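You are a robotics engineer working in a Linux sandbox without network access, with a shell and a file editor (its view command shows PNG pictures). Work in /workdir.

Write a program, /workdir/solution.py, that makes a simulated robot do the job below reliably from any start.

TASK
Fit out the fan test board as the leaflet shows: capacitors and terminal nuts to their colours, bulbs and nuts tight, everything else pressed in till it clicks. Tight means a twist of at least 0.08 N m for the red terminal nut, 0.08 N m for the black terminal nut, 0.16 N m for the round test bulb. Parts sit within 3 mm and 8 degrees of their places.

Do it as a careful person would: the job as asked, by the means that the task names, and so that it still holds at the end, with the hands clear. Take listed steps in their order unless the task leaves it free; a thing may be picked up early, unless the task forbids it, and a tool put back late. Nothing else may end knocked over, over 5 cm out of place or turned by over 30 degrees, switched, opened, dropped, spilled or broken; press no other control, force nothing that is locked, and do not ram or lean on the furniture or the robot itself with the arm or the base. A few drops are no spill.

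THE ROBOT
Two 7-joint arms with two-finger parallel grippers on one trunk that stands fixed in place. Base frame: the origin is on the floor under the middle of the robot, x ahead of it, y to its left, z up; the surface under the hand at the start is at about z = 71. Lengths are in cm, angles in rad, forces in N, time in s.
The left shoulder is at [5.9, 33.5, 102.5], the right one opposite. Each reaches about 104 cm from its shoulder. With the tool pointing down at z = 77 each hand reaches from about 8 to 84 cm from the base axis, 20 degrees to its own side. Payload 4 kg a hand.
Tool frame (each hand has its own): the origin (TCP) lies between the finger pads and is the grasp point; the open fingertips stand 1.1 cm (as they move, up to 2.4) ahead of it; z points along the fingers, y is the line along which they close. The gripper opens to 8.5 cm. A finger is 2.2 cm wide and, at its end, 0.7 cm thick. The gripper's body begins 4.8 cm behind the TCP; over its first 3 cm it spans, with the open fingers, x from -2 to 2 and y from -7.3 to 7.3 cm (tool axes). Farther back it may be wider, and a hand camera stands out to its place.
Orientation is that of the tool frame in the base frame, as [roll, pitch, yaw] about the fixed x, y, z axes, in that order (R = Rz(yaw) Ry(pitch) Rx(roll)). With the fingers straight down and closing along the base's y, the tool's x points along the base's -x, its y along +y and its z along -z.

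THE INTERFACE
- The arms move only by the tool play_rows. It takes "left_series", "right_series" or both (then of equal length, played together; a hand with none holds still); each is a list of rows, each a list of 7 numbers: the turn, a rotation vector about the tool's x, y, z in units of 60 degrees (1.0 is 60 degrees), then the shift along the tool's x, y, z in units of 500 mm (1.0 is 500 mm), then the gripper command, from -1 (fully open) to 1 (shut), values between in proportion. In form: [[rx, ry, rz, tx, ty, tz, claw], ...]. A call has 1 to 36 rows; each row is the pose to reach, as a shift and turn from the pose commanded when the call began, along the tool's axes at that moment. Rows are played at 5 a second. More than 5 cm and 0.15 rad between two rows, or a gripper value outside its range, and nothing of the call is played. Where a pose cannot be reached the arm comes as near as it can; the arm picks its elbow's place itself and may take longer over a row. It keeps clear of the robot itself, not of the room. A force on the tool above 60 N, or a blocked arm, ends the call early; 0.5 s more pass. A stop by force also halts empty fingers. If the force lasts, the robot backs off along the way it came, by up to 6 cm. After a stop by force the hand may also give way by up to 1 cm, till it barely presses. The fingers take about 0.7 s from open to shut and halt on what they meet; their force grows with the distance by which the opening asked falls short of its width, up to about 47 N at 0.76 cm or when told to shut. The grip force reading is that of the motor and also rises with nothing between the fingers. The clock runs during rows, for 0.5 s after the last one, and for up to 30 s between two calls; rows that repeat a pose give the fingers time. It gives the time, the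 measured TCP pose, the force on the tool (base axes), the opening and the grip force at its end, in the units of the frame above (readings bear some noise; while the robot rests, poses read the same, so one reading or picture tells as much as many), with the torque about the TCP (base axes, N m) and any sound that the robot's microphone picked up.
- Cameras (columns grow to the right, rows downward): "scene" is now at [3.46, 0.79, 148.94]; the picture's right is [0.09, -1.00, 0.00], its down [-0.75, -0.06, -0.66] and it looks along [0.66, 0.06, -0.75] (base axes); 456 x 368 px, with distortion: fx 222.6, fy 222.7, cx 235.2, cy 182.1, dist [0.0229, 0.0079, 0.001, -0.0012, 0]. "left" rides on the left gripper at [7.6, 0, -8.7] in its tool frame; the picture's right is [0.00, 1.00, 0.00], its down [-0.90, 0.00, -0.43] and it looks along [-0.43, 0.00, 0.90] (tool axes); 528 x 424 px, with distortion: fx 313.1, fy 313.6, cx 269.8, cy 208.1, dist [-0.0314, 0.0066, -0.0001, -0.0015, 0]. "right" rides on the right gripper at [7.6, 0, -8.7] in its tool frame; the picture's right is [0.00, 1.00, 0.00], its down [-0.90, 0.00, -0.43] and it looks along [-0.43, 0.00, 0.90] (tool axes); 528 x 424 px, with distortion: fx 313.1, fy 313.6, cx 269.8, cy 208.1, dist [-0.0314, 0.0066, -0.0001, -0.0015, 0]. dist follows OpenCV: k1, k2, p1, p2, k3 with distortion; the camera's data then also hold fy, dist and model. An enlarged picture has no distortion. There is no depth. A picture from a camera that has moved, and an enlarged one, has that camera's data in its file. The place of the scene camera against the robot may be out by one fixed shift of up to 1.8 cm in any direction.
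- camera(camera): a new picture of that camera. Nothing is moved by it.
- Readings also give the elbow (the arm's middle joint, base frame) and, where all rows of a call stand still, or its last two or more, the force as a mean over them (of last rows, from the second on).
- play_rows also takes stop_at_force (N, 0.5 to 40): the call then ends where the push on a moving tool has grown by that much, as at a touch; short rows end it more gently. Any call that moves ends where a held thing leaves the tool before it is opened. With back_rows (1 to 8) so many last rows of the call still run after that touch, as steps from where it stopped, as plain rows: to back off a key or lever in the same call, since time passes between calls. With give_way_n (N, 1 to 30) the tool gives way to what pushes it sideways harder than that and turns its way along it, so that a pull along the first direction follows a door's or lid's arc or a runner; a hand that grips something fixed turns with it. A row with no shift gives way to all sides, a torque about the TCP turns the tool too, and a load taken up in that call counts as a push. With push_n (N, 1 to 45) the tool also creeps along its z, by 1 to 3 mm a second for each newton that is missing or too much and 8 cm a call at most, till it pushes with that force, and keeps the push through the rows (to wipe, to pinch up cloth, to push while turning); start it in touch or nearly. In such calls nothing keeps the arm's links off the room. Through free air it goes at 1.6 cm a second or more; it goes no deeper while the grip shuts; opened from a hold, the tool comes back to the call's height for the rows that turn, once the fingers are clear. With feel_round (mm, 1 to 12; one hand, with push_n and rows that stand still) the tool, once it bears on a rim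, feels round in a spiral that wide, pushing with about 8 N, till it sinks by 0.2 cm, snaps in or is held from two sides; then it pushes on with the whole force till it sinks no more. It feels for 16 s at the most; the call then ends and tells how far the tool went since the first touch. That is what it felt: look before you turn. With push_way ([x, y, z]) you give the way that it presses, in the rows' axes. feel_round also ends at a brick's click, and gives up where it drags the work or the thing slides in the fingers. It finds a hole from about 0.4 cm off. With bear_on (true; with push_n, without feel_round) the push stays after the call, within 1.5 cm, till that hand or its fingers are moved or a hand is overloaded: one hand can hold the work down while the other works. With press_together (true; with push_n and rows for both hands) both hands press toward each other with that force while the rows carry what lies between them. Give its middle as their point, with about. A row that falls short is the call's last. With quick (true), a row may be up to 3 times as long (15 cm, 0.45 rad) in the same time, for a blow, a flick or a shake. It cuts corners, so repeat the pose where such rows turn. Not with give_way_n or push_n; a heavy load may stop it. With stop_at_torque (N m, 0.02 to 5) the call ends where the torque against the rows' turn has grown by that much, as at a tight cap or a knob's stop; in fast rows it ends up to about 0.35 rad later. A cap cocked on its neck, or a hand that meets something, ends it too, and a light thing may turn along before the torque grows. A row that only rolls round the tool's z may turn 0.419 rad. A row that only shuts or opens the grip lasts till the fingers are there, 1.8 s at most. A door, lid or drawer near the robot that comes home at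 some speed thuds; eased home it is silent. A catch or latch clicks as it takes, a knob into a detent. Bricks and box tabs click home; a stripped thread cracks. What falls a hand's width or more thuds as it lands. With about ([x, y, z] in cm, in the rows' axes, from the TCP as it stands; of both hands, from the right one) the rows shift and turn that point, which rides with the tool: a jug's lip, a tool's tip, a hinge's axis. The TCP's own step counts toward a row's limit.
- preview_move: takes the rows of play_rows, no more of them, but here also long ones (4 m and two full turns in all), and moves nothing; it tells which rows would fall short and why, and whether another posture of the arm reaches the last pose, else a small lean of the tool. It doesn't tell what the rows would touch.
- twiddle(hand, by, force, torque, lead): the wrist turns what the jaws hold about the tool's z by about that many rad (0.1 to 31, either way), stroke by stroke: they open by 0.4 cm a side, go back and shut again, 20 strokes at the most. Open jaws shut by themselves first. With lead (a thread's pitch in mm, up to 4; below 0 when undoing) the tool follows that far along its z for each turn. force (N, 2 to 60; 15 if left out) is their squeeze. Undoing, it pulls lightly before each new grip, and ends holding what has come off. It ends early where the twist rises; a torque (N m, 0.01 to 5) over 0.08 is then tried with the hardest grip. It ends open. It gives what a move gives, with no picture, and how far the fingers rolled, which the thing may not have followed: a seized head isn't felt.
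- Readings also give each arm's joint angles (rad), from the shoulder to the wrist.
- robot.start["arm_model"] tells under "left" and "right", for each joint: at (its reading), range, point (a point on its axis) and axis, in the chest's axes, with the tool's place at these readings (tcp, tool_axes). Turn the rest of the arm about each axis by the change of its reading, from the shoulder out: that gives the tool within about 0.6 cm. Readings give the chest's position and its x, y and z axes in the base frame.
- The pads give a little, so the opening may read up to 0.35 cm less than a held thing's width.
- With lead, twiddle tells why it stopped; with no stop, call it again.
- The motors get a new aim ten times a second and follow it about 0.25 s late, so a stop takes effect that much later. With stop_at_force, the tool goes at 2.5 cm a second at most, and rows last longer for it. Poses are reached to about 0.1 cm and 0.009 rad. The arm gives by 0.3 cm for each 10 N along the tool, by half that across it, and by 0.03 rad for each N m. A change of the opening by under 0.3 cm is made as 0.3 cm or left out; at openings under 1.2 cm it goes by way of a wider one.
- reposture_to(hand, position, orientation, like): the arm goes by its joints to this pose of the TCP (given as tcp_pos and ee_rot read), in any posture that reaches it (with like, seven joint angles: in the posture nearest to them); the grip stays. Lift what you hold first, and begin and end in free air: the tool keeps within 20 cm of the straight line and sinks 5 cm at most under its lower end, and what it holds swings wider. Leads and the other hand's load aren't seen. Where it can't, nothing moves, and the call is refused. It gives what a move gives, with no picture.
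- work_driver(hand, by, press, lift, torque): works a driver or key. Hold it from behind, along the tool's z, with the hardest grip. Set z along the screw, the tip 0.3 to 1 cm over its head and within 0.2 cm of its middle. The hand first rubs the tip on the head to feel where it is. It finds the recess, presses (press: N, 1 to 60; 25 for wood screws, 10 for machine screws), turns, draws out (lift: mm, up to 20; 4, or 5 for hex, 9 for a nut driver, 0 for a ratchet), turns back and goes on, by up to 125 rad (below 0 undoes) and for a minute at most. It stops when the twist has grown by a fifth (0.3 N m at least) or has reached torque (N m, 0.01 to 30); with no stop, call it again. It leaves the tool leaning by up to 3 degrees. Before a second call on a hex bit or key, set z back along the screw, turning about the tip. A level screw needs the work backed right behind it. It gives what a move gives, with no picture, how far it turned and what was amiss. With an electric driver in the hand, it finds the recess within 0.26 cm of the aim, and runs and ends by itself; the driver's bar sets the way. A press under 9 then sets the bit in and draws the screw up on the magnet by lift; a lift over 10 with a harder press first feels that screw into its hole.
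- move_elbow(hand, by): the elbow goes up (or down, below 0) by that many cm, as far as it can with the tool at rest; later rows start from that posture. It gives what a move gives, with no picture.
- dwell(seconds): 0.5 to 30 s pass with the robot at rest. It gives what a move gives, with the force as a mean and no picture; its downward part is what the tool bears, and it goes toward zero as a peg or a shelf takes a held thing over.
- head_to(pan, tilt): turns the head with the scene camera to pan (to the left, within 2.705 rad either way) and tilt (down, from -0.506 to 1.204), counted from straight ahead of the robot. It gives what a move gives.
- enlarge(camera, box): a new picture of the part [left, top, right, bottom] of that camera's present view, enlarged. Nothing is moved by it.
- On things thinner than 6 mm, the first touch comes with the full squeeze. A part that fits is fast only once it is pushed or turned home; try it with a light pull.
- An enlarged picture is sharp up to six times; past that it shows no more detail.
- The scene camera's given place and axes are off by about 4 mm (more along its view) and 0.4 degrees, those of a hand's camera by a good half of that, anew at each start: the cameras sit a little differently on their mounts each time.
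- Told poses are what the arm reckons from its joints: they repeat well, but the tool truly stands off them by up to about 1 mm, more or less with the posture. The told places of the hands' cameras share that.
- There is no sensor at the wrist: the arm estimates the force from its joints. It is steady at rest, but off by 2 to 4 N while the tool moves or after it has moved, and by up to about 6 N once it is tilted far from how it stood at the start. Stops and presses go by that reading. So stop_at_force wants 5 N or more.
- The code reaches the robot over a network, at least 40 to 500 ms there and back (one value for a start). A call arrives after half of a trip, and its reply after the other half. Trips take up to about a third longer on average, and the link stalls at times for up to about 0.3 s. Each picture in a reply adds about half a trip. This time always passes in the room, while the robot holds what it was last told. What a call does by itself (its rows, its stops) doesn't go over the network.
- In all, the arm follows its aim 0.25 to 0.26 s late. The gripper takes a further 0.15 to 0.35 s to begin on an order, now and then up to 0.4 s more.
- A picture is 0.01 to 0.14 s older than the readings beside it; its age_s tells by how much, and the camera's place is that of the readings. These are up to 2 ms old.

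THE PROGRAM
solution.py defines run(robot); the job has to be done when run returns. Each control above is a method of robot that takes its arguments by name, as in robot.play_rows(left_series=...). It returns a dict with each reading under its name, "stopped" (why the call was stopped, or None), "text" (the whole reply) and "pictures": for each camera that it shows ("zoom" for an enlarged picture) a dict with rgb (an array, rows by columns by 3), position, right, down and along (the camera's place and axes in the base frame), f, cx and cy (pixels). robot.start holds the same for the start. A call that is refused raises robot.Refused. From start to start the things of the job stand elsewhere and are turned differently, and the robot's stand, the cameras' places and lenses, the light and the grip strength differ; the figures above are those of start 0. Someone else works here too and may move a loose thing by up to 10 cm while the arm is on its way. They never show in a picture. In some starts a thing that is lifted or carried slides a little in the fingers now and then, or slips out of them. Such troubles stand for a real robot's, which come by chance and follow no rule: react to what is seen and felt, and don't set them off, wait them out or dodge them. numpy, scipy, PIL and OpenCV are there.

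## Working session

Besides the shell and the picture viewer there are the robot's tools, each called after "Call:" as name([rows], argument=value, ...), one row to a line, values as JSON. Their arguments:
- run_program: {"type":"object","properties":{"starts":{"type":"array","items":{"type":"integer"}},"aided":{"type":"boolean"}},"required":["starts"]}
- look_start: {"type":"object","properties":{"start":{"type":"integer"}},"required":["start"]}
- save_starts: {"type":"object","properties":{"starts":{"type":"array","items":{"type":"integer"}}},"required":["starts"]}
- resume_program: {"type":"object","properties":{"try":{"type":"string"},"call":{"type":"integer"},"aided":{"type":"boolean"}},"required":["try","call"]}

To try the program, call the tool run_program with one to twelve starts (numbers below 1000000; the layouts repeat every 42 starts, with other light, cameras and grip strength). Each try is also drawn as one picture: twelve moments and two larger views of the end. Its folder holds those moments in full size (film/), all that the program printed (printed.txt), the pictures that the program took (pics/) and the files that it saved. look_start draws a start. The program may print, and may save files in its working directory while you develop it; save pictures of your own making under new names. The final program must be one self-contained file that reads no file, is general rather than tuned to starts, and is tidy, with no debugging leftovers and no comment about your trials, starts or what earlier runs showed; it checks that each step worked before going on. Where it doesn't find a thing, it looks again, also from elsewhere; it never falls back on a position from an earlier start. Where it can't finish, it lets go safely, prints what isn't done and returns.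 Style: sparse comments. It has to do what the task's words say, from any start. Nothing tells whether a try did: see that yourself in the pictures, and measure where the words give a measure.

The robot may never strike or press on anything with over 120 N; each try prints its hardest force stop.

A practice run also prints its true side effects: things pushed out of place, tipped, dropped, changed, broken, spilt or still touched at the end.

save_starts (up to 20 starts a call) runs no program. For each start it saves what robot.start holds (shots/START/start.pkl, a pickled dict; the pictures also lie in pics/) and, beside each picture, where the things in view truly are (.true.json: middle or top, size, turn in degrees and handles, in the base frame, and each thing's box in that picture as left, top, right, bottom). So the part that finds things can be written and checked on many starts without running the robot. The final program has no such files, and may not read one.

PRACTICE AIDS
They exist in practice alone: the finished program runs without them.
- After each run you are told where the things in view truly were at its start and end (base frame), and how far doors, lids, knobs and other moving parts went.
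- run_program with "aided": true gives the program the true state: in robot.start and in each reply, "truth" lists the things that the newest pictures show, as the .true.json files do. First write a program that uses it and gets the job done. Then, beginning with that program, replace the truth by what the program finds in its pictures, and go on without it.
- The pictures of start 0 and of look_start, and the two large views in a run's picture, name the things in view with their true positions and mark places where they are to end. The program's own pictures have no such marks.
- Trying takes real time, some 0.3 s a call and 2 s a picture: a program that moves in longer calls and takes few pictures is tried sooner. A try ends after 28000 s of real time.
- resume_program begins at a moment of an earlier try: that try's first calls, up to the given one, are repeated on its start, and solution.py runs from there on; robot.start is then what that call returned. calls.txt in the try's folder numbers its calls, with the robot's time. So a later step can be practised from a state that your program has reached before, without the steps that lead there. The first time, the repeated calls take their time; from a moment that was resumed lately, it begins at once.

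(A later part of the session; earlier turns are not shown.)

```bash
cd /workdir && cat dev/d_arm.py dev/e_bench.py
```

```text
# ---------------------------------------------------------------- arms

class Setback(Exception):
    """A step did not work; the part is to be tried afresh."""


class Missing(Setback):
    """A part is nowhere to be seen."""


def zyz(R):
    return (np.arctan2(R[..., 1, 2], R[..., 0, 2]), np.arccos(R[..., 2, 2].clip(-1, 1)),
            np.arctan2(R[..., 2, 1], -R[..., 2, 0]))


class Linkage:
    """Closed-form kinematics of one arm, taken as ball, hinge and ball."""

    SWIVELS = np.radians([0, 12, 24, 36, 48, 60, 72])

    def __init__(self, model, chest):
        points, axes = np.array(model["point"]), np.array(model["axis"])
        self.shoulder = np.array([*points[0, :2], points[1, 2]]) + chest
        self.side = np.sign(self.shoulder[1])
        self.upper, self.fore = np.linalg.norm(points[3] - points[1]), np.linalg.norm(points[5] - points[3])
        self.hand = np.linalg.norm(model["tcp"] - points[5])
        self.limits = np.array(model["range"])[:, 1]
        R, self.signs = np.eye(3), []
        for k, (axis, q) in enumerate(zip(axes, model["at"])):
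            self.signs.append(np.sign((R.T @ axis)[1 if k % 2 else 2]))
            R = turn(unit(axis) * q) @ R
        self.signs = np.array(self.signs)
        self.mount = R.T @ np.array(model["tool_axes"]).T

    def forward(self, q):
        """The tool's pose, the elbow and the wrist."""
        R, frames = np.eye(3), []
        for k in range(7):
            R = R @ about(EY if k % 2 else EZ, q[..., k] * self.signs[k])
            frames.append(R)
        elbow = self.shoulder + frames[2][..., 2] * self.upper
        wrist = elbow + frames[4][..., 2] * self.fore
        return pose(R @ self.mount, wrist + R[..., 2] * self.hand), elbow, wrist

    def is_usual(self, q):
        """Whether the joints stand as solve would have them: the wrist not folded over, the shoulder not wound up."""
        return q[5] * self.signs[5] > -0.7 and q[1] * self.signs[1] > -0.3 and np.all(np.abs(q[[0, 2]]) < 2.9)

    def solve(self, T):
        """For each tool pose, the easiest joint angles and their strain; 1 or more is out of reach."""
        T = np.asarray(T).reshape(-1, 1, 4, 4)
        line = T[..., :3, 3] - T[..., :3, 2] * self.hand - self.shoulder
        length = np.linalg.norm(line, axis=-1, keepdims=True)
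        span, line = length.clip(20, self.upper + self.fore - 0.01), line / length
        up = unit(EZ - line * line[..., 2:])
        out = np.cos(self.SWIVELS)[:, None] * up + np.sin(self.SWIVELS)[:, None] * self.side * np.cross(up, line)
        cos = (self.upper ** 2 + span ** 2 - self.fore ** 2) / (2 * self.upper * span)
        u = line * cos + out * np.sqrt(1 - cos ** 2)
        f, n = unit(line * span - u * self.upper), np.cross(out, line)
        U, F = (np.stack([np.cross(n, a), n, a], -1) for a in (u, f))
        q = np.stack([*zyz(U), np.arccos((u * f).sum(-1).clip(-1, 1)),
                      *zyz(np.swapaxes(F, -1, -2) @ T[..., :3, :3] @ self.mount.T)], -1) * self.signs
        room = self.limits - np.abs(q)
        strain = np.max([(length[..., 0] - self.upper - self.fore + 5.5) / 4 + 0 * room[..., 0],
                         (0.45 - room[..., 5]) / 0.35, (0.6 - np.abs(q[..., 5])) / 0.35, (0.4 - room[..., 3]) / 0.3,
                         (0.65 - room[..., 6]) / 0.45, (0.65 - room[..., 4]) / 0.4, (0.5 - room[..., 1]) / 0.4,
                         (0.35 - np.abs(q[..., 1])) / 0.25], 0).clip(0)
        best = (strain + 0.5 * (self.SWIVELS - 0.1) ** 2).argmin(1)
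        rows = np.arange(len(q))
        return q[rows, best], strain[rows, best]


FINGERS_DOWN = np.diag([1.0, -1, -1])
ROW_SHIFT, ROW_TURN = 4.0, 0.13


def line_to(start, goal, step=ROW_SHIFT):
    length, turned = gap(start, goal)
    n = int(max(length / step, turned / ROW_TURN)) + 1
    return [between(start, goal, k / n) for k in range(1, n + 1)]


class Arm:
    """An arm with its gripper and its camera; part and grasp tell what it holds, and how."""

    def __init__(self, robot, side, readings):
        self.robot, self.side, self.readings = robot, side, readings
        self.link = Linkage(robot.start["arm_model"][side], np.array(robot.start["chest position"]))
        self.lens = robot.start["pictures"][side]
        self.mount, self.balance = inv(self.T) @ told_pose(self.lens), np.ones(3)
        self.rest = pose(FINGERS_DOWN, (36, 48 * self.link.side, 102))
        self.opening = 8.5
        self.part = self.grasp = self.planned = None

    def reading(self, name):
        return np.array(self.readings[f"{self.side}_{name}"])

    @property
    def T(self):
        return pose(Rotation.from_euler("xyz", self.reading("ee_rot")).as_matrix(), self.reading("tcp_pos"))

    @property
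    def width(self):
        return float(self.reading("gripper_width"))

    @property
    def load(self):
        """The pose of the held part."""
        return self.T @ inv(self.grasp.G)

    @property
    def pinches(self):
        return self.width > max(0.5, self.opening + 0.15, self.grasp.width - 1.3)

    @property
    def blind(self):
        return hand_shape(round(self.width, 1)), self.T

    def call(self, control, **arguments):
        try:
            reply = getattr(self.robot, control)(**arguments)
        except self.robot.Refused as refusal:
            note('REFUSED', control, refusal)  #D
            raise Setback(f"{control} was refused: {refusal}") from None
        self.readings.update(reply)
        called(self, control, arguments, reply)  #D
        self.readings["clicked"] |= any(sound in str(reply.get("heard")) for sound in ("snap", "click"))
        if self.part and (not self.pinches or "left the tool" in str(reply["stopped"])):
            raise Setback(f"the {self.part.kind.name} slipped")
        return reply

    def play(self, poses, **options):
        """Takes the tool through the poses; gives why it did not get to the end, or None."""
        for k in range(0, len(poses), 36):
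            steps = inv(self.T) @ np.array(poses[k:k + 36])
            rows = np.c_[rotvec(steps[:, :3, :3]) / (60 * DEG), steps[:, :3, 3] / 50,
                         np.full(len(steps), 1 - min(self.opening, 8.5) / 4.25)]
            reply = self.call("play_rows", **{self.side + "_series": rows.tolist()}, **options)
            if reply["stopped"] or any("out of reach" in key for key in reply):
                return reply["stopped"] or "out of reach"
        return None

    def move(self, goal, step=ROW_SHIFT, **options):
        return self.play(line_to(self.T, goal, step), **options)

    def creep(self, goal, step=0.5, force=8):
        """Goes straight to the goal or till it touches something; tells whether it got there."""
        return not self.move(goal, step, stop_at_force=force) or gap(self.T, goal)[0] < 0.25

    def grip(self, opening):
        self.opening = opening
        self.play([self.T])

    def push(self, force, poses, **options):
        """Goes through the poses while pressing straight down."""
        return self.play(poses, push_n=force, push_way=(-self.T[2, :3]).tolist(), **options)

    def press(self, force):
        """Presses on the spot, giving way sideways so that nothing gets cocked."""
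        self.push(force, [self.T] * 8, give_way_n=3)

    def is_held_down(self):
        """Pulls lightly; tells whether what is in the fingers stayed where it is."""
        low = self.T
        self.move(moved(low, 0.5 * EZ), 0.15)
        note('  PULL rose', self.T[2, 3] - low[2, 3], self.reading('contact_force'))  #D
        if self.T[2, 3] - low[2, 3] > 0.22:
            return False
        self.move(moved(self.T, -0.4 * EZ), 0.2)
        return True

    def cloud(self):
        clouds = [hand_cloud(round(2 * w) / 2, 0.0) for w in (self.width, self.width if self.part else self.opening)]
        if self.part:
            clouds.append(apply(inv(self.grasp.G), self.part.shape.points))
        return np.float32(np.vstack(clouds))

    def path(self, goal, relief):
        """Poses along which the joints turn evenly, raised so as to pass over everything."""
        start, share = self.T, np.linspace(0, 1, 61)
        joints = self.reading("joint angles")
        swept = self.link.forward(joints + share[:, None] * (self.link.solve(goal)[0][0] - joints))[0]
        first, last = inv(swept[0]) @ start, inv(swept[-1]) @ goal
        P = np.array([T @ between(first, last, t) for T, t in zip(swept, share)])
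        run = np.cumsum([0] + [np.dot(gap(A, B), (1, 12)) for A, B in zip(P, P[1:])])
        least = P[:, 2, 3] + relief.lift(P, self.cloud())
        P[:, 2, 3] = np.maximum(P[:, 2, 3], ((least - 1e3 * (least < P[:, 2, 3] + 1e-3))
                                             - 0.7 * (np.abs(run - run[:, None]) - 1).clip(0)).max(1))
        rows = np.cumsum([0] + [max(np.divide(gap(A, B), (ROW_SHIFT, ROW_TURN))) + 1e-6 for A, B in zip(P, P[1:])])
        marks = np.interp(np.linspace(0, rows[-1], int(rows[-1]) + 2), rows, np.arange(len(P)) * (1 - 1e-9))
        poses = [between(P[int(m)], P[int(m) + 1], m % 1) for m in marks]
        if gap(start, P[0])[0] > 0.3:
            poses = line_to(start, P[0], 3) + poses
        return poses + line_to(P[-1], goal, 2)

    def travel(self, goal, relief):
        """Goes to the goal through free air; tells whether it got there."""
        for attempt in range(3):
            if attempt == 2 or not self.link.is_usual(self.reading("joint angles")):
                self.unwind(goal, relief)
            why = self.play(self.path(goal, relief))
            if why and why != "out of reach":
                raise Setback(f"the {self.side} arm was stopped on its way: {why}")
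            if np.all(np.less(gap(self.T, goal), (0.6, 0.04))):
                return True
        return False

    def unwind(self, goal, relief):
        """Changes, well above the bench, to the posture that suits the goal."""
        def aloft(T):
            return moved(T, EZ * relief.lift(T, self.cloud(), 9))

        self.move(aloft(self.T))
        self.move(aloft(moved(self.T, (self.rest - self.T)[:3, 3] * 0.5)))
        goal = aloft(goal)
        with contextlib.suppress(self.robot.Refused):
            self.readings.update(self.robot.reposture_to(
                hand=self.side, position=goal[:3, 3].tolist(), like=self.link.solve(goal)[0][0].tolist(),
                orientation=Rotation.from_matrix(goal[:3, :3]).as_euler("xyz").tolist()))
        note('UNWIND', self.side, gap(self.T, goal), self.reading('joint angles'), self.link.solve(goal))  #D

    def rise(self, relief):
        """Goes straight up till the hand and its load are above whatever is near."""
        lift = relief.lift(self.T, self.cloud(), 0.5)
        if lift > 0.2:
            self.move(moved(self.T, EZ * lift), 1.5)

    def park(self, relief):
        if gap(self.T, self.rest)[0] > 3:
            self.travel(self.rest, relief)

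    def viewpoint(self, eye, target, relief, roll=0):
        """A tool pose with the camera at or near eye and the target well clear of the fingers in its picture."""
        eyes = eye + np.outer(np.arange(0, 25, 4), unit((self.link.shoulder - eye) * (1, 1, 0)))
        R = np.array([swing(EZ, target - e) for e in eyes])[:, None] @ yaws(10) @ swing([0, -0.25, 1], EZ)
        tools = (pose(R, eyes[:, None]) @ inv(self.mount)).reshape(-1, 4, 4)
        strain, turned = self.link.solve(tools)[1], np.arccos((tools[:, :3, 0] @ about(EZ, roll * DEG)[:, 0]).clip(-1, 1))
        cost = 2 * strain + 10 * (strain > 0.85) + turned + 0.5 * np.repeat(np.arange(len(eyes)), 36)
        handy = np.argsort(cost)[:40]
        lift = relief.lift(tools[handy], self.cloud())
        k = (cost[handy] + 0.5 * lift).argmin()
        return moved(tools[handy[k]], EZ * lift[k])

    def view(self, centre=None, radius=0.0, blinds=()):
        """A picture from the hand: all of it, or an enlarged one of what lies within radius of centre."""
        if centre is None:
            picture = self.call("camera", camera=self.side)["pictures"][self.side]
        else:
            x, y, depth = apply(inv(self.T @ self.mount), centre)
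            scale, size = self.lens["f"] / max(depth, 1), np.array(self.lens["rgb"].shape[1::-1])
            half = size * np.clip(radius * scale / size[1], 1 / 12, 1 / 2)
            middle = np.clip((x * scale + self.lens["cx"], y * scale + self.lens["cy"]), half, size - half)
            box = [int(v) for v in (*(middle - half), *(middle + half))]
            picture = self.call("enlarge", camera=self.side, box=box)["pictures"]["zoom"]
        return View(picture, self.T @ self.mount, self.balance, [self.blind, *blinds])


# ---------------------------------------------------------------- what stands where

class Part:
    """One of the twenty parts. T is its pose while it lies loose, bay its pose on the board once it is fitted,
    and faith how much speaks for which of its ends is which."""

    def __init__(self, kind):
        self.kind, self.shape = kind, kind.shape
        self.T = self.bay = self.last_seen = None
        self.held, self.astray, self.setbacks, self.bad_holds = False, False, 0, []
        self.faith = 0.0

    @property
    def centre(self):
        return apply(self.T, self.shape.middle)

    def lose(self):
        self.last_seen, self.T, self.bay = self.centre, None, None
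        self.held, self.astray, self.setbacks = False, True, self.setbacks + 1


def leaflet_shape():
    """The room that the leaflet and its stand take up behind the board."""
    s = Shape()
    s._hull(np.array([(x, y, z) for y in (-25.1, 17.5) for x, z in ((20, -4.5), (20, -3.9), (34.7, 22.8), (42, -4.5))]))
    return s.finish()


LEAFLET = leaflet_shape()


def overlap(kind, T, things):
    """The share of the part's core that lies inside other things."""
    P = apply(T, kind.core)
    inside = np.zeros(len(P), bool)
    for shape, U in things:
        if np.linalg.norm(apply(U, shape.middle) - P[0]) < shape.reach + 2 * kind.shape.reach:
            inside |= shape.distance(apply(inv(U), P)) < -0.1
    return inside.mean()


class Bench:
    """The board, the two mats and the parts, as last seen."""

    def __init__(self, names):
        self.parts = [Part(KINDS[name]) for name in names]
        self.board = self.origin = None
        self.mats = {}

    @property
    def table(self):
        return self.board[2, 3] - BOARD_HEIGHT

    def loose(self):
        return [p for p in self.parts if p.T is not None and p.bay is None and not p.held]

    def things(self, *skip):
        return [(BOARD, self.board), (LEAFLET, self.origin), *[(MATS[side], T) for side, T in self.mats.items()],
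                *[(p.shape, self.board @ p.bay) for p in self.parts if p.bay is not None and p not in skip],
                *[(p.shape, p.T) for p in self.loose() if p not in skip]]

    def grounds(self, centre, radius, on_board):
        """Free points of the table, the mats and perhaps the plate around a spot, grouped by how a part leans there."""
        P = grid([*centre[:2], self.table], radius, 0.25)
        x, y, _ = apply(inv(self.origin), P).T
        P = P[(x > -23) & (y > -50) & ((x < 20) | (np.abs(y + 3.8) > 21))]
        over = (np.abs(apply(inv(self.board), P)[:, :2]) < (11.3, 16.3)).all(1)
        P[over, 2] = self.board[2, 3]
        P = P if on_board else P[~over]
        for shape, T in self.things():
            if shape.reach < 5:
                near = np.nonzero(np.linalg.norm(P - apply(T, shape.middle), axis=1) < shape.reach)[0]
                P = np.delete(P, near[shape.distance(apply(inv(T), P[near] + 1.1 * EZ)) < 0], 0)
        slopes = []
        for T in self.mats.values():
            beyond = apply(inv(T), P)[:, [0, 1, 0, 1]] * (1, 1, -1, -1) - np.tile(MAT_SIZE, 2) / 2
            for k, out in enumerate((EX, EY, -EX, -EY)):
                edge = (beyond.argmax(1) == k) & (np.abs(beyond[:, k] - 0.5) < 1.2) & (P[:, 2] < T[2, 3])
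                slopes.append((about(T[:3, :3] @ np.cross(EZ, out), 18 * DEG),
                               P[edge] + np.outer(MAT_HEIGHT - 0.33 * beyond[edge, k], EZ)))
            P[:, 2] = np.maximum(P[:, 2], T[2, 3] * (beyond.max(1) < 0.2))
        return [(UPRIGHT, P), *slopes]

    def places(self, kind, grounds, fallen):
        places = [(rest, *ground) for rest in (kind.rests if fallen else kind.usual) for ground in grounds]
        mat = self.mats.get("right" if kind.name == "lens" else "left")
        if kind.in_holder and mat is not None:
            spots = [grid(apply(mat, np.array([*at, kind.in_holder + kind.shape.low[2]])), 1.25 * (kind.name == "link"), 0.25)
                     for at in HOLDERS[kind.name]]
            places.append((UPRIGHT, UPRIGHT, np.vstack(spots)))
        return places

    def settle(self, kind, T, views, others, rough=True):
        """Fits a guess to the pictures that show it; gives its score and its pose."""
        top = apply(T, kind.shape.middle)[None] + 0.5 * EZ
        views = [v for v in views if v.clear(top, [(BOARD, self.board)] * int(top[0, 2] < self.board[2, 3]))[0]]
        if len(views) < 2:
            return None, T
        if rough:
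            T = fit(kind.shape, T, views, (0.45, 0.35, 0.25), belief((1, 1, 0.1), (0.025, 0.025, 0.3)), others, 3)
        T = fit(kind.shape, T, views, (0.3, 0.2, 0.15, 0.1), belief((1, 1, 0.4), (0.15, 0.15, 0.3)), others, 2)
        return judge(kind.shape, T, views, others, kind.colour), T

    def sort_out(self, views, centre, radius, wanted, fallen):
        """Checks the parts that the pictures should show, then seeks the missing ones of the wanted kinds."""
        for part in self.loose():
            score, T = self.settle(part.kind, part.T, views, self.things(part), False)
            if score is not None:
                part.last_seen, part.T = part.centre, T if score > SURE else None
        missing = [p for p in self.parts if p.T is None and p.bay is None and not p.held and p.kind.name in wanted]
        if not missing:
            return
        cues, known, found = [Cues(v, 1.0) for v in views], self.things(), []
        grounds = self.grounds(centre, radius, fallen)
        for kind in dict.fromkeys(p.kind for p in missing):
            count = sum(p.kind is kind for p in missing)
            tries = guesses(kind, self.places(kind, grounds, fallen), cues, 8 + 5 * count + 6 * fallen)
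            found += [(*self.settle(kind, T, views, known), kind) for T in tries]
        found = [(score * (0.8 if T[2, 2] < -0.9 else 1), T, kind) for score, T, kind in found if score]
        while missing and found:
            found.sort(key=lambda f: f[0])
            score, T, kind = found.pop()
            if score < DOUBTFUL:
                break
            part = next((p for p in missing if p.kind is kind), None)
            if part and overlap(kind, T, self.things()) < (0.25 if kind.name == "bulb" else 0.1):
                part.T, part.faith = T, 0.5 if fallen else 1.5
                missing.remove(part)
                part.score = score  #D
        self.left_over = found  #D
        for part in self.loose():
            part.T = self.settle(part.kind, part.T, views, self.things(part), False)[1]
            for view in views if part.kind.family == "capacitor" else ():
                part.T = right_way_round(part, part.T, view, self.things(part))


SURE, DOUBTFUL = 0.3, 0.22
CLOSE_UP = (0.2, 0.14, 0.1, 0.07, 0.05)


def close_fit(shape, T, view, others, info, wide=()):
    return fit(shape, T, [view], wide + CLOSE_UP, info, others, play=0.005)


def end_over_end(T, length):
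    return T @ pose(about(EY, np.pi), length * EZ)


def end_vote(kind, T, view, others):
    """How much the colour of a capacitor's visible end speaks for this pose; below zero it speaks against it."""
    length = kind.shape.high[2]
    facing, z, out = max((unit(view.eye - apply(T, z * EZ)) @ T[:3, 2] * out, z, out) for z, out in ((0, -1), (length, 1)))
    disc, rim = (apply(T, r * yaws(18)[:, 0] + z * EZ) for r in (0.5, 1.1))
    disc = disc[view.clear(disc, in_line(kind.shape, T, view, others))]
    if facing < 0.22 or len(disc) < 8:
        return 0.0
    colour = np.median(view.colours(disc), 0) + 10
    if kind.name.startswith("white"):  # the metal end can glare, so a bright end proves little
        return out * np.clip(5 - 8 * colour.mean() / np.percentile(view.colours(rim).mean(1) + 10, 70), -1, 3)
    hue = np.array(PALETTE[COLOURS[kind.colour]][:2])
    return out * np.clip(4 - 8 * np.log(colour[:2] / colour[1:]) @ hue / (hue @ hue), -3, 3)


def right_way_round(part, T, view, others):
    """The pose, turned end over end once the pictures taken so far speak against it."""
    shape = part.shape
    if part.kind.family == "capacitor":
        other, vote = end_over_end(T, shape.high[2]), end_vote(part.kind, T, view, others)
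    elif part.kind.family == "rocker":
        tries = [close_fit(shape, end_over_end(T, z), view, others, belief(0.2, 0.02)) for z in (2.6, shape.high[2])]
        other = max(tries, key=lambda U: support(shape, U, view, others))
        vote = np.clip((support(shape, T, view, others) - support(shape, other, view, others)) / 2, -3, 3)
    else:
        return T
    faith = min(part.faith + vote, 4)
    part.faith = abs(faith)
    if faith < 0 or vote < 0: note('  FAITH', part.kind.name, faith, vote)  #D
    return T if faith >= 0 else other


def fit_held(kind, believed, planned, tool, width, view, others, margin):
    """The pose of a held part: as believed or planned, unless one that has slid fits better by the margin."""
    shape, axes = kind.shape, tool[:3, :3]
    tight = belief((0.1, 0.06, 0.15), (0.015, 0.025, 0.015), axes)
    loose = belief((0.4, 0.06, 0.4), (0.015, 0.04 if shape.globe else 0.25, 0.015), axes)
    pivot = tool @ shift(z=fingertip(width) - 0.6)

    def rank(T):
        turned = min(kind.differ(T, U)[1] for U in (believed, planned))
        return support(shape, T, view, others) - 3 * turned * (1 + turned)

    tries = [pivot @ pose(about(EY, a * DEG), (x, 0, z)) @ inv(pivot) @ believed
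             for a in (0, -16, 16, -35, 35) for x, z in ((0, 0), (0, 0.6), (0.6, 0), (-0.6, 0), (0, -0.6))]
    tries = sorted((fit(shape, T, [view], (0.45, 0.3, 0.2), loose, others, 2, 0.005) for T in tries), key=rank)
    stayed, as_planned = (close_fit(shape, T, view, others, tight) for T in (believed, planned))
    slid = max((close_fit(shape, T, view, others, loose) for T in tries[-7:]), key=rank)
    RATIO[:] = [rank(stayed), rank(as_planned), rank(slid)]  #D
    stayed = as_planned if rank(as_planned) > rank(stayed) + 1.5 else stayed
    return slid if rank(slid) > rank(stayed) + np.clip(rank(stayed) + 1.5, 1.5, margin) else stayed


RATIO = []  #D
```

```bash
cd /workdir && cat dev/f_plan.py
```

```text
# ---------------------------------------------------------------- grasps and routes

@functools.lru_cache(None)
def hand_cloud(width, slack):
    """Points on the hand when its fingers stand slack off a part of this width; the coarsest come first."""
    corners, rest = [], []
    boxes = hand_boxes(width + 2 * slack)
    for k, (size, centre, R) in enumerate(boxes + hand_boxes(width)[0:12:6]):
        finger, pad = k < 12 or k >= len(boxes), k % 6 < 2 and k < 12 or k >= len(boxes)
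        half = size / 2 + (0 if pad else 0.15 if finger else 0.5)
        counts = np.ceil(2 * half / (0.45 if pad else 1.1 if finger else 2.6)).astype(int) + 1
        steps = np.array(list(itertools.product(*[np.linspace(-1, 1, n) for n in counts])))
        outer = (np.abs(steps) == 1).sum(1)
        P = centre + steps * half @ R.T
        shown = (P[:, 2] > -21) & (P[:, 2] > -0.5 if k >= len(boxes) else True)
        corners.append(P[shown & (outer == 3)])
        rest.append(P[shown & (outer < 3) & (outer >= (2 if finger else 1))])
    return np.float32(np.vstack(corners + rest))


def hand_distance(width, P):
    """How far the points, given in the tool frame, keep from the hand."""
    P = np.float32(P)
    P[..., 1] = np.abs(P[..., 1])
    return np.min([(np.abs((P - np.float32(c)) @ np.float32(R)) - np.float32(size / 2)).max(-1).min(-1)
                   for size, c, R in hand_boxes(width)[6:]], 0)


class Relief:
    """A height map of the bench, also grown sideways by some margins."""

    CELL, SIZE = 0.1, np.array([800, 1300])
    MARGINS = ((0.1, 0.12, np.inf), (0.3, 0.2, 1.2), (0.55, 0.25, 0.35))

    def __init__(self, bench, *skip):
        self.corner = bench.origin[:2, 3] - (32, 62)
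        self.top = np.full(self.SIZE, bench.table, np.float32)
        for shape, T in bench.things(*skip):
            for planes, corners in zip(shape.hulls, shape.corners):
                V, n = (apply(T, corners)[:, :2] - self.corner) / self.CELL, planes[:, :3] @ T[:3, :3].T
                low, high = (np.int32(v).clip(0, self.SIZE - 1) for v in (V.min(0), V.max(0) + 2))
                x, y = (self.corner[k] + self.CELL * np.arange(low[k], high[k]) - T[k, 3] for k in (0, 1))
                roof, floor = np.full((2, len(x), len(y)), 999.0) * [[[1]], [[-1]]]
                for (a, b, c), d in zip(n, planes[:, 3]):
                    z = T[2, 3] - (a * x[:, None] + b * y + d) / (c if abs(c) > 1e-4 else 1e-4)
                    np.minimum(roof, z, roof) if c > -1e-4 else np.maximum(floor, z, floor)
                cells = self.top[low[0]:high[0], low[1]:high[1]]
                np.maximum(cells, np.where(roof >= floor, roof, 0), cells, casting="unsafe")
        self.layers = [cv2.dilate(self.top, cv2.getStructuringElement(cv2.MORPH_ELLIPSE, (2 * round(r / self.CELL) + 1,) * 2))
                       for r, _, _ in self.MARGINS]
        self.wide = cv2.dilate(self.top, np.ones((31, 31), np.uint8))

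    def cells(self, P):
        i, j = (np.int32((P[..., k] - np.float32(self.corner[k])) / self.CELL + 0.5).clip(0, self.SIZE[k] - 1) for k in (0, 1))
        return i * int(self.SIZE[1]) + j

    def crowding(self, T, cloud):
        """The cost of how near the cloud comes to things at each pose; infinite if it touches."""
        cost = np.zeros(len(T))
        for k in range(0, len(T), 400):
            P = apply(np.float32(T[k:k + 400]), cloud)
            cells = self.cells(P)
            for layer, (_, above, price) in reversed(list(zip(self.layers, self.MARGINS))):
                cost[k:k + 400][(P[..., 2] < layer.take(cells) + above).any(1)] = price
        return cost

    def lift(self, T, cloud, room=1.5):
        """How far each pose has to rise to pass over everything with room to spare."""
        P = apply(np.float32(T), cloud)
        return (self.wide.take(self.cells(P)) + room - P[..., 2]).max(-1).clip(0)


class Grasps:
    """Tool poses in a part's frame, with the width between the pads and how poor each hold is."""

    def __init__(self, G, width, flaw):
        self.G, self.width, self.flaw = (np.array(a, float) for a in (G, width, flaw))

    def __getitem__(self, k):
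        return Grasps(self.G[k], self.width[k], self.flaw[k])

    def __len__(self):
        return len(self.G)


# Per pair of faces: closing axis, width, height of their middle, half extents, least share under the pads, flaw.
JAWS = {"rocker": [(EX, 4.0, 1.3, (0, 1.05, 1.25), 0, 0), (EY, 2.2, 1.3, (1.95, 0, 1.25), 0, 0),
                   (EZ, 3.1, 1.55, (1.0, 0.8, 0), 0.6, 2.5)],
        "regulator": [(EX, 4.0, 1.3, (0, 2.15, 1.25), 0, 0), (EY, 4.4, 1.3, (1.95, 0, 1.25), 0, 0)],
        "knob": [(EY, 2.54, 0.85, (0, 0, 0.75), 0.5, 0), (EZ, 1.8, 0.9, (0.8, 0.8, 0), 0.5, 1)],
        "lens": [(EY, 1.7, 1.5, (0, 0, 0.5), 0.6, 0), (EY, 1.2, 0.5, (0, 0, 0.4), 0.6, 0.3),
                 (EZ, 2.6, 1.3, (0.3, 0.3, 0), 0.8, 2.5)],
        "capacitor": [(EY, 2.4, 2.2, (0, 0, 2.2), 0.2, 0), (EZ, 4.6, 2.3, (0.8, 0.8, 0), 0.6, 1)],
        "fuse": [(EX, 4.6, 0.7, (0, 0.7, 0.4), 0.6, 0), (EY, 2.0, 0.7, (2.0, 0, 0.4), 0.3, 0),
                 (EY, 1.2, 1.75, (1.4, 0, 0.35), 0.45, 0.6), (EZ, 3.5, 0.65, (1.1, 0.3, 0), 0.8, 3.5)],
        "link": [(EX, 3.2, 1.1, (0, 0.45, 0.85), 0.45, 0), (EY, 1.4, 1.1, (1.35, 0, 0.85), 0.25, 0),
                 (EZ, 3.5, 0.45, (1.0, 0.3, 0), 0.9, 3.5)],
        "nut": [(EY, 2.44, 0.8, (0, 0, 0.8), 0.45, 0), (EZ, 1.6, 0.8, (0.8, 0.8, 0), 0.5, 1)],
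        "bulb": [(EY, 4.5, 5.35, (0.7, 0, 0.7), 1, 0), (EY, 2.6, 1.4, (0, 0, 0.9), 0.6, 0)]}


@functools.lru_cache(None)
def grasps_of(family):
    shape, found = next(k.shape for k in KINDS.values() if k.family == family), []
    for axis, width, height, half, least, flaw in JAWS[family]:
        patch = np.unique(np.array(list(itertools.product(np.linspace(-1, 1, 13), repeat=3))) * half, axis=0)
        tip, own = fingertip(width), []
        fingers = np.array(list(itertools.product(np.linspace(-1.2, 1.2, 9), (width / 2, -width / 2),
                                                  tip + 0.1 - np.arange(0, 4, 0.3))))
        fingers = np.vstack([fingers, hand_cloud(width, 0.0)[:120]])
        for a in np.arange(0, 360, 15) * DEG:
            R = frame(about(axis, a) @ (EX if axis is EZ else -EZ), axis)
            u, _, v = (patch @ R).T
            for depth, aside in itertools.product((0.35, 0.6, 0.85, 1.1, 1.4, 1.8, 2.3), np.arange(-3, 4) * 0.45):
                within = np.abs(u - aside) < 1.06
                front = v[within].min(initial=9) + depth
                under = within & (v < front)
                if under.mean() >= max(least, 0.01) and front < v.max() + 0.9:
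                    G = pose(R, height * EZ + R @ (aside, 0, front - tip))
                    if shape.distance(apply(G, fingers)).min() > -0.04:
                        off = 0.3 * abs(u[under].mean() - aside) + 0.1 * abs(aside) + 0.15 / (front - v[under].mean())
                        own.append((G, np.hypot(u[under].std(), v[under].std()), off + 1.2 * (depth < 0.5)))
        firmest = min(0.7, max(o[1] for o in own))
        found += [(G, width, flaw + off + 2 * max(0, 1 - firm / firmest) ** 2) for G, firm, off in own]
    return Grasps(*zip(*found))


def single(grasp):
    return Grasps([grasp.G], [grasp.width], [grasp.flaw])


class Step:
    """A move with a part: what to do, by which arm, with which grasp, where; and the cost of its whole route."""

    def __init__(self, cost=np.inf, action=None, arm=None, grasp=None, T=None, slack=0.5):
        self.cost, self.arm, self.grasp, self.T, self.slack = cost, arm, grasp, T, slack
        self.action = action if np.isfinite(cost) else None

    def __lt__(self, other):
        return self.cost < other.cost


GAZE = np.array([-0.43, 0, 0.903])
HANDOVER, SET_DOWN = 2.2, 2.6


def straight_up(T):
    """The way out from between a tool's fingers that is nearest to upward."""
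    y = T[..., :3, 1]
    return unit(EZ - y * y[..., 2:])


def hold_costs(arm, relief, poses, grasps, lean=50, care=1.0, slacks=(0.5, 0.3, 0.17)):
    """The cost of each grasp on the part at each pose, and the slack that the fingers may have there."""
    T = poses[:, None] @ grasps.G
    tilt, slant = np.arccos(-T[..., 2, 2].clip(-1, 1)) / DEG, np.arccos(-(T[..., 2, :3] @ GAZE).clip(-1, 1)) / DEG
    cost = grasps.flaw + care * (0.6 * (tilt / 40) ** 2 + 0.5 * ((slant - 40).clip(0) / 25) ** 2) + 4 * T[..., 2, 1] ** 2
    cost[(tilt > lean) | (np.abs(T[..., 2, 1]) > 0.55)] = np.inf
    slack, use = np.zeros(cost.shape), np.isfinite(cost)
    if use.any():
        strain = arm.link.solve(T[use])[1]
        cost[use] += np.where(strain < 0.85, 1.3 * strain ** 2, np.inf)
    for width in np.unique(grasps.width):
        use = np.isfinite(cost) & (grasps.width == width)
        U, crowd, room = T[use], np.full(use.sum(), np.inf), np.zeros(use.sum())
        for k, s in enumerate(slacks):
            cloud, todo = hand_cloud(width, s), np.nonzero(crowd > 0.7 * k * k)[0]
            todo = todo[np.isfinite(relief.crowding(U[todo], cloud[:160]))]
            price = relief.crowding(U[todo], cloud) + 0.7 * k * k
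            aslant = np.abs(U[todo, 2, 1]) > 0.1
            above = U[todo[aslant]]
            above[:, :3, 3] += 1.2 * straight_up(above)
            price[aslant] += relief.crowding(above, cloud)
            better = price < crowd[todo]
            crowd[todo[better]], room[todo[better]] = price[better], s
        cost[use] += crowd
        slack[use] = room
    return cost, slack


def relay(kind, givers, giving, takers, taking):
    """The cheapest way to pass the part between two hands: the cost, the giver's index and the taker's grasp."""
    twins = kind.twins[::6] if kind.round else kind.twins
    i, j = (np.argsort(c)[:n][np.isfinite(np.sort(c)[:n])] for c, n in ((giving, 90), (taking, 90)))
    i, j, k = (a.ravel() for a in np.meshgrid(i, j, np.arange(len(twins))))
    offset = inv(givers.G[i]) @ twins[k] @ takers.G[j]
    apart = np.arccos(offset[:, 2, 2].clip(-1, 1)) / DEG
    bound = giving[i] + taking[j] + HANDOVER + ((apart - 115) / 70) ** 2
    order = np.array([n for n in np.argsort(bound) if apart[n] > 74], int)
    best = np.inf, None, None
    for batch in np.split(order, np.arange(250, len(order), 250)):
        if not len(batch) or bound[batch[0]] > best[0] - 0.1:
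            break
        for a, b in set(zip(givers.width[i[batch]], takers.width[j[batch]])):
            n, cloud = batch[(givers.width[i[batch]] == a) & (takers.width[j[batch]] == b)], hand_cloud(b, 0.45)
            n = n[hand_distance(a, apply(offset[n], cloud[:160])) > 0.2][:40]
            if len(n):
                room = np.minimum(hand_distance(a, apply(offset[n], cloud)),
                                  hand_distance(a + 0.8, apply(offset[n], hand_cloud(b, 0.0))) + 0.1)
                cost = np.where(room > 0.2, bound[n] + 3 * (0.6 - room).clip(0), np.inf)
                m = n[cost.argmin()]
                if cost.min() < best[0]:
                    best = cost.min(), i[m], Grasps(twins[k[m]] @ takers.G[j[m]], b, takers.flaw[j[m]])
    return best


class Planner:
    """Finds the cheapest route for a part: straight in, through the other hand, or by way of a free spot."""

    def __init__(self, arms, bench, part, job, *without):
        self.arms, self.bench, self.part, self.kind, self.job = arms, bench, part, part.kind, job
        self.relief, self.grasps, self.ends = Relief(bench, part, *without), grasps_of(part.kind.family), {}
        self.here = next((arm.T for arm in arms if arm.part is part), part.T)[:3, 3]
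        for bad in part.bad_holds:
            alike = (self.grasps.width == bad.width) & (np.abs(self.grasps.G[:, 2, 2] - bad.G[2, 2]) < 0.25)
            self.grasps = Grasps(self.grasps.G, self.grasps.width, self.grasps.flaw + 0.7 * alike)

    def other(self, arm):
        return self.arms[self.arms[0] is arm]

    def seating(self, arm, grasps):
        """The cost of fitting the part with each grasp, and the best of the poses that come to the same."""
        poses, family = self.bench.board @ self.job.seat @ self.kind.twins, self.kind.family
        cost = hold_costs(arm, self.relief, poses, grasps, 9 if family == "nut" else 47, 2.0, (0.35,))[0]
        pinch = grasps.G[:, :3, 3] + grasps.G[:, :3, 2] * (fingertip(grasps.width) - 0.7)[:, None]
        cost += grasps.flaw + 0.8 * np.linalg.norm(pinch[:, :2], axis=1)
        if family in ("nut", "bulb"):
            ahead = np.mean([np.roll(cost, k, 0).clip(None, 12) for k in range(7)], 0)
            cost = np.where(np.isfinite(np.roll(cost, 3, 0)), (cost + ahead) / 2, np.inf)
        return cost.min(0), poses[cost.argmin(0)]

    def clearing(self):
        """A level spot on the table or a mat, near the part and with room around it."""
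        relief, top = self.relief, self.relief.top
        spots = apply(self.bench.origin, np.array([(x, y, 0) for x in np.arange(-18, 9) for y in np.arange(-44, 45)]))
        steps = cv2.morphologyEx(top, cv2.MORPH_GRADIENT, np.ones((3, 3), np.uint8))
        level, room = (cv2.distanceTransform(np.uint8(free), cv2.DIST_L2, 5).take(relief.cells(spots)) * relief.CELL
                       for free in (steps < 0.2, top < self.bench.table + 1.2))
        cost = (5 * (self.kind.shape.reach + 0.5 - level).clip(0) - room.clip(0, 6.5) + 20 * (room == 0)
                + 0.06 * np.linalg.norm(spots - self.here, axis=1) + 0.2 * (np.abs(spots[:, 0] - 53) - 10).clip(0))
        spots[:, 2] = top.take(relief.cells(spots))
        return spots[cost.argmin()]

    def resting(self, rest, spot):
        """The part in this rest on the spot, in twelve turns."""
        R, shape = yaws(30) @ rest, self.kind.shape
        return pose(R, spot + EZ * ((shape.middle - shape.points) @ rest[2]).max() - R @ shape.middle)

    def seat_costs(self):
        return {arm: self.seating(arm, self.grasps)[0] for arm in self.arms}

    def stands(self):
        """Where the part may be stood upright, and the cost of going on from there."""
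        plate = apply(self.bench.board, np.array([-6.8, -2.5, 0]))
        is_free = np.ptp(self.relief.top.take(self.relief.cells(grid(plate, self.kind.shape.reach + 0.7, 0.15)))) < 0.1
        poses = self.resting(UPRIGHT, plate if is_free else self.clearing)
        poses = poses[:12 * (self.kind.family in ("rocker", "regulator", "knob", "capacitor", "nut"))]
        onward = np.full(len(poses), np.inf)
        for arm in self.arms:
            good = np.argsort(self.seat_costs[arm])[:40]
            cost = hold_costs(arm, self.relief, poses, self.grasps[good], slacks=(0.5,))[0] + self.seat_costs[arm][good]
            onward = np.minimum(onward, cost.min(1))
        return poses, SET_DOWN + (np.minimum(onward, np.roll(onward, 6)) if not self.kind.round else
                                  np.full(len(poses), onward.min(initial=np.inf)))

    def standing(self, arm, grasps):
        poses, onward = self.stands
        if not len(poses):
            return np.full(len(grasps), np.inf), np.zeros((len(grasps), 4, 4))
        cost = hold_costs(arm, self.relief, poses, grasps, 47, 1.5, (0.5,))[0] + onward[:, None]
        return cost.min(0), poses[cost.argmin(0)]

    def ending(self, arm):
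        """For each grasp, the cost of going on without another handover."""
        if arm not in self.ends:
            cost = self.seat_costs[arm].copy()
            if cost.min() > SET_DOWN + self.seat_costs[self.other(arm)].min() - 1:
                firm = np.nonzero(self.grasps.flaw < 0.8)[0]
                cost[firm] = np.minimum(cost[firm], self.standing(arm, self.grasps[firm])[0])
            self.ends[arm] = cost
        return self.ends[arm]

    def onward(self, arm, grasps, costs):
        """Of these grasps at these costs, the one with the cheapest route: its index and the step that follows."""
        other = self.other(arm)
        cost, poses = self.seating(arm, grasps)
        k = (cost + costs).argmin()
        best = Step(cost[k] + costs[k], "insert", arm, grasps[k], poses[k]), k
        if best[0].cost > costs.min() + SET_DOWN + 0.5:
            cost, poses = self.standing(arm, grasps)
            k = (cost + costs).argmin()
            best = min(best, (Step(cost[k] + costs[k], "set down", arm, grasps[k], poses[k]), k))
        if best[0].cost > costs.min() + HANDOVER + 0.5:
            cost, k, taken = relay(self.kind, grasps, costs, self.grasps, self.ending(other))
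            best = min(best, (Step(cost, "hand over", other, taken), k))
        if best[0].cost > costs.min() + 2 * HANDOVER + self.ending(arm).min() + 1.5:
            level = np.round(self.grasps.G[:, 2, 2], 2)
            middle = [np.where((level == z) & (self.grasps.width == w), self.grasps.flaw, np.inf).argmin()
                      for z in (1, 0.87, 0.5, 0) for w in np.unique(self.grasps.width)]
            for m in set(middle):
                between_hands = self.grasps[[m]]
                cost, k, taken = relay(self.kind, grasps, costs, between_hands, between_hands.flaw)
                if cost + HANDOVER < best[0].cost:
                    cost = relay(self.kind, between_hands, np.array([cost]), self.grasps, self.ending(arm))[0]
                    best = min(best, (Step(cost, "hand over", other, taken), k))
        return best

    def picks(self, arm, T):
        """The ways for an arm to take the part where it lies."""
        if self.kind.round and abs(T[2, 2]) < 0.995:
            T = pose(frame(T[:3, 2], np.cross(EZ, T[:3, 2])), T[:3, 3])
        poses = T @ self.kind.twins
        cost, slack = hold_costs(arm, self.relief, poses, self.grasps)
        twin = cost.argmin(0)
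        cost, slack = cost.min(0), slack[twin, np.arange(len(twin))]
        use = np.argsort(cost)[:min(150, np.isfinite(cost).sum())]
        return self.grasps[use], cost[use], poses[twin[use]], slack[use]

    def from_rest(self, T):
        best = Step()
        for arm in self.arms:
            grasps, costs, poses, slack = self.picks(arm, T)
            if len(costs) and costs.min() < best.cost:
                step, k = self.onward(arm, grasps, costs)
                if step < best:
                    best = Step(step.cost, "pick", arm, grasps[k], poses[k], slack[k])
        return best

    def from_hand(self, arm):
        """The next step with the held part; a grasp that is nearly as planned goes on as planned."""
        step = self.onward(arm, single(arm.grasp), np.zeros(1))[0]
        if np.all(np.less(gap(arm.grasp.G, arm.planned.G), (0.35, 0.12))):
            planned = self.onward(arm, single(arm.planned), np.full(1, 1.5))[0] if step.cost > HANDOVER else step
            step = min(step, planned)
        return step

    def aside(self, arm, grasp):
        """How to put the part down out of the way, in whichever rest is easiest."""
        poses = []
        for rest in self.kind.rests:
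            spun = rest @ yaws(5 if self.kind.round else 180)
            poses.append(self.resting(spun[(spun[:, 2] @ grasp.G[:3, 2]).argmin()], self.clearing))
        if self.kind.name == "bulb":
            holders = [self.bench.mats["left"] @ shift(*at, self.kind.in_holder) for at in HOLDERS["bulb"]]
            poses += [T @ self.kind.twins for T in holders
                      if self.relief.top.take(self.relief.cells(T[:3, 3])) < T[2, 3] + 3]
        poses = np.vstack(poses)
        cost = hold_costs(arm, self.relief, poses, single(grasp), 60, slacks=(0.5,))[0][:, 0]
        return Step(cost.min(), "set down", arm, grasp, poses[cost.argmin()])

    def to_clearing(self):
        """How to take the part only to put it down elsewhere."""
        best = Step()
        for arm in self.arms:
            grasps, costs, poses, slack = self.picks(arm, self.part.T)
            for k in range(min(5, len(costs))):
                cost = costs[k] + self.aside(arm, grasps[k]).cost
                best = min(best, Step(cost, "shift", arm, grasps[k], poses[k], slack[k]))
        return best

    def nudge(self):
        """A push with shut fingers that slides the part free: the arm, where the tool starts, and its way."""
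        T, shape, crowded = self.part.T, self.kind.shape, Relief(self.bench)
        skin, tip = apply(T, shape.skin[:, :3]), Grasps([shift(z=-fingertip(0))], [0], [0])
        best = np.inf, None, None, None

        def caught(way):
            return (skin[:, 2] < self.relief.top.take(self.relief.cells(skin + way)) - 0.25).sum()

        for heading, arm in itertools.product(yaws(22.5), self.arms):
            lean = unit(np.cross(self.part.centre - arm.link.shoulder, EZ))
            R = (about(lean, np.array([0, 20, 35]) * DEG)[:, None] @ heading @ yaws(90) @ FINGERS_DOWN).reshape(-1, 3, 3)
            places = np.array(list(itertools.product(-np.arange(1, 5, 0.25), (0, -0.6, 0.6), (-0.45, 0.1))))
            starts = pose(R, (self.part.centre + places @ heading.T)[:, None]).reshape(-1, 4, 4)
            cost = hold_costs(arm, crowded, starts, tip, slacks=(0.0,))[0][:, 0]
            cost += np.repeat(np.abs(places) @ (1, 1, 0) + places[:, 2], len(R))
            start = starts[cost.argmin()] @ tip.G[0]
            for far in (1.0, 2.0, 3.2):
                ways = np.outer(np.arange(0.2, far + 0.3, 0.2), heading[:, 0])
                if (cost.min() > best[0] or not np.isfinite(cost.min()) or max(map(caught, ways)) > caught(0) + 1
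                        or np.isinf(self.relief.crowding(start + pose(None, ways) - np.eye(4), hand_cloud(0, 0.0))).any()):
                    break
                after = min(self.picks(a, moved(T, far * heading[:, 0]))[1].min(initial=8) for a in self.arms)
                best = min(best, (cost.min() + after + 0.3 * far, arm, start, ways[-1]), key=lambda plan: plan[0])
        return best[1:]

    def meeting(self, giver, held, taker, taken):
        """Where to hold the part so that the other hand can take it."""
        zs = held.G[:3, 2], taken.G[:3, 2]
        own = frame(zs[0] - zs[1], zs[0] + zs[1] + 1e-3 * held.G[:3, 0])
        lines = [about(EZ, a * DEG) @ about(EX, b * DEG) @ EY * -giver.link.side for a in (-30, 0, 30) for b in (-20, 0, 20)]
        R = (np.array([frame(line, -EZ) for line in lines])[:, None] @ yaws(20)).reshape(-1, 3, 3) @ own.T
        R = R[np.maximum(R[:, 2] @ zs[0], R[:, 2] @ zs[1]) < 0.15]
        spots = apply(self.bench.origin, np.array([(x, y, 4) for x in (-9, -2) for y in (-23, -11, 0, 11, 23)]))
        T = pose(R, spots[:, None] - R @ self.kind.shape.middle).reshape(-1, 4, 4)
        hands = (giver, held, (0, 7)), (taker, taken, (0, 13))

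        def strain(T):
            worst = np.array([arm.link.solve(T @ g.G @ shift(z=-back))[1] for arm, g, backs in hands for back in backs])
            return np.where(worst.max(0) < 0.85, (worst ** 2).sum(0), np.inf)

        T = T[np.argsort(strain(T))[:200]]
        T[:, 2, 3] += np.max([self.relief.lift(T @ g.G @ shift(z=-back), hand_cloud(float(g.width), 0.5))
                              for _, g, backs in hands for back in backs], 0)
        centre = apply(T, self.kind.shape.middle[None])[:, 0]
        below = self.relief.top.take(self.relief.cells(centre))
        cost = strain(T) + 0.06 * (centre[:, 2] - below) + 0.4 * (below > self.bench.table + 3)
        return T[cost.argmin()] if np.isfinite(cost.min()) else None


def centred(width, z, tilts):
    """Tool poses that pinch a part's axis at height z from above, leaning by each of the tilts."""
    R = about(EY, np.array(tilts) * DEG) @ FINGERS_DOWN
    return Grasps(pose(R, z * EZ - R[:, :, 2] * (fingertip(width) - 1.1)), np.full(len(R), width), np.zeros(len(R)))


TURNING = {"nut": centred(2.48, 1.4, [0]), "bulb": centred(4.5, 5.35, [0, 15, -15, 30, -30, 45, -45])}


def strokes(arm, relief, T, grasps, slack):
    """The handiest stroke that screws in a part standing at T: its cost, the grasp, and the part's first and last turn."""
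    poses = T @ pose(about(EZ, -np.arange(24) * 15 * DEG))
    cost, best = hold_costs(arm, relief, poses, grasps, 47, 1.0, (slack,))[0], (np.inf, None, 0, 0)
    for k in range(len(grasps)):
        wrist = arm.link.solve(poses @ grasps.G[k])[0][:, 6]
        for first in range(24):
            run = (first + np.arange(21)) % 24
            fine = np.isfinite(cost[run, k]) & (np.abs(np.diff(wrist[run], prepend=wrist[first])) < 1)
            for n in range(3, np.argmin([*fine, False]) + 1):
                price = cost[run[:n], k].max() + 14 / n
                if price < best[0]:
                    best = price, grasps[k], -first * 15 * DEG, -(first + n - 1) * 15 * DEG
    return best


class Job:
    """A place on the board and its kind of part. The heights are those of the part's foot: when it is home,
    when it meets the rim, and how far below that it has surely entered. A thread has a pitch and a run in rad."""

    def __init__(self, name, x, y, home, rim, entry, pitch=0.0, run=0.0):
        self.kind, self.seat, self.pitch, self.run = KINDS[name], shift(x, y, home), pitch, run
        self.depth, self.entry = rim - home, entry
        self.part, self.done, self.proud, self.turned = None, False, 0.0, 0.0

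    def takes(self, part, board):
        """Whether the part stands in this place."""
        T = inv(board @ self.seat) @ part.T
        return part.kind is self.kind and np.hypot(*T[:2, 3]) < 0.6 and -0.6 < T[2, 3] < self.depth + 0.6 and T[2, 2] > 0.9

    def receive(self, part, board):
        self.proud, self.turned = float(np.clip((inv(board @ self.seat) @ part.T)[2, 3], 0, self.depth)), 0.0
        self.part, part.bay, part.held = part, self.seat, False

    def __str__(self):
        return f"{self.kind.name} at ({self.seat[0, 3]:.1f}, {self.seat[1, 3]:.1f}) on the board"


def jobs():
    """The steps of the leaflet, in order."""
    return [*[Job("rocker", 0, y, -1.1, 0, 0.3) for y in BAYS],
            Job("regulator", 0, 11.2, -1.1, 0, 0.3),
            Job("knob", 0, 11.2, 1.6, 2.7, 0.5),
            Job("lens", 0, 5, -1.0, 0, 0.45),
            *[Job(c + " capacitor", ROW, y, 0.1, 1.4, 0.5) for c, y in zip(RING_COLOURS, BAYS)],
            *[Job("fuse", -ROW, y, 1.4, 2.5, 0.3) for y in FUSE_BAYS],
            *[Job("link", -ROW, y, 0.25, 1.3, 0.5) for y in BAYS[:2]],
            *[Job(c + " nut", -ROW, y, 0.55, 1.8, 0.3, 0.12, 35) for c, y in TERMINALS.items()],
            *[Job("bulb", ROW, y, 0.8, 2.95, 0.85, 0.36, 17) for y in SOCKETS]]
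```

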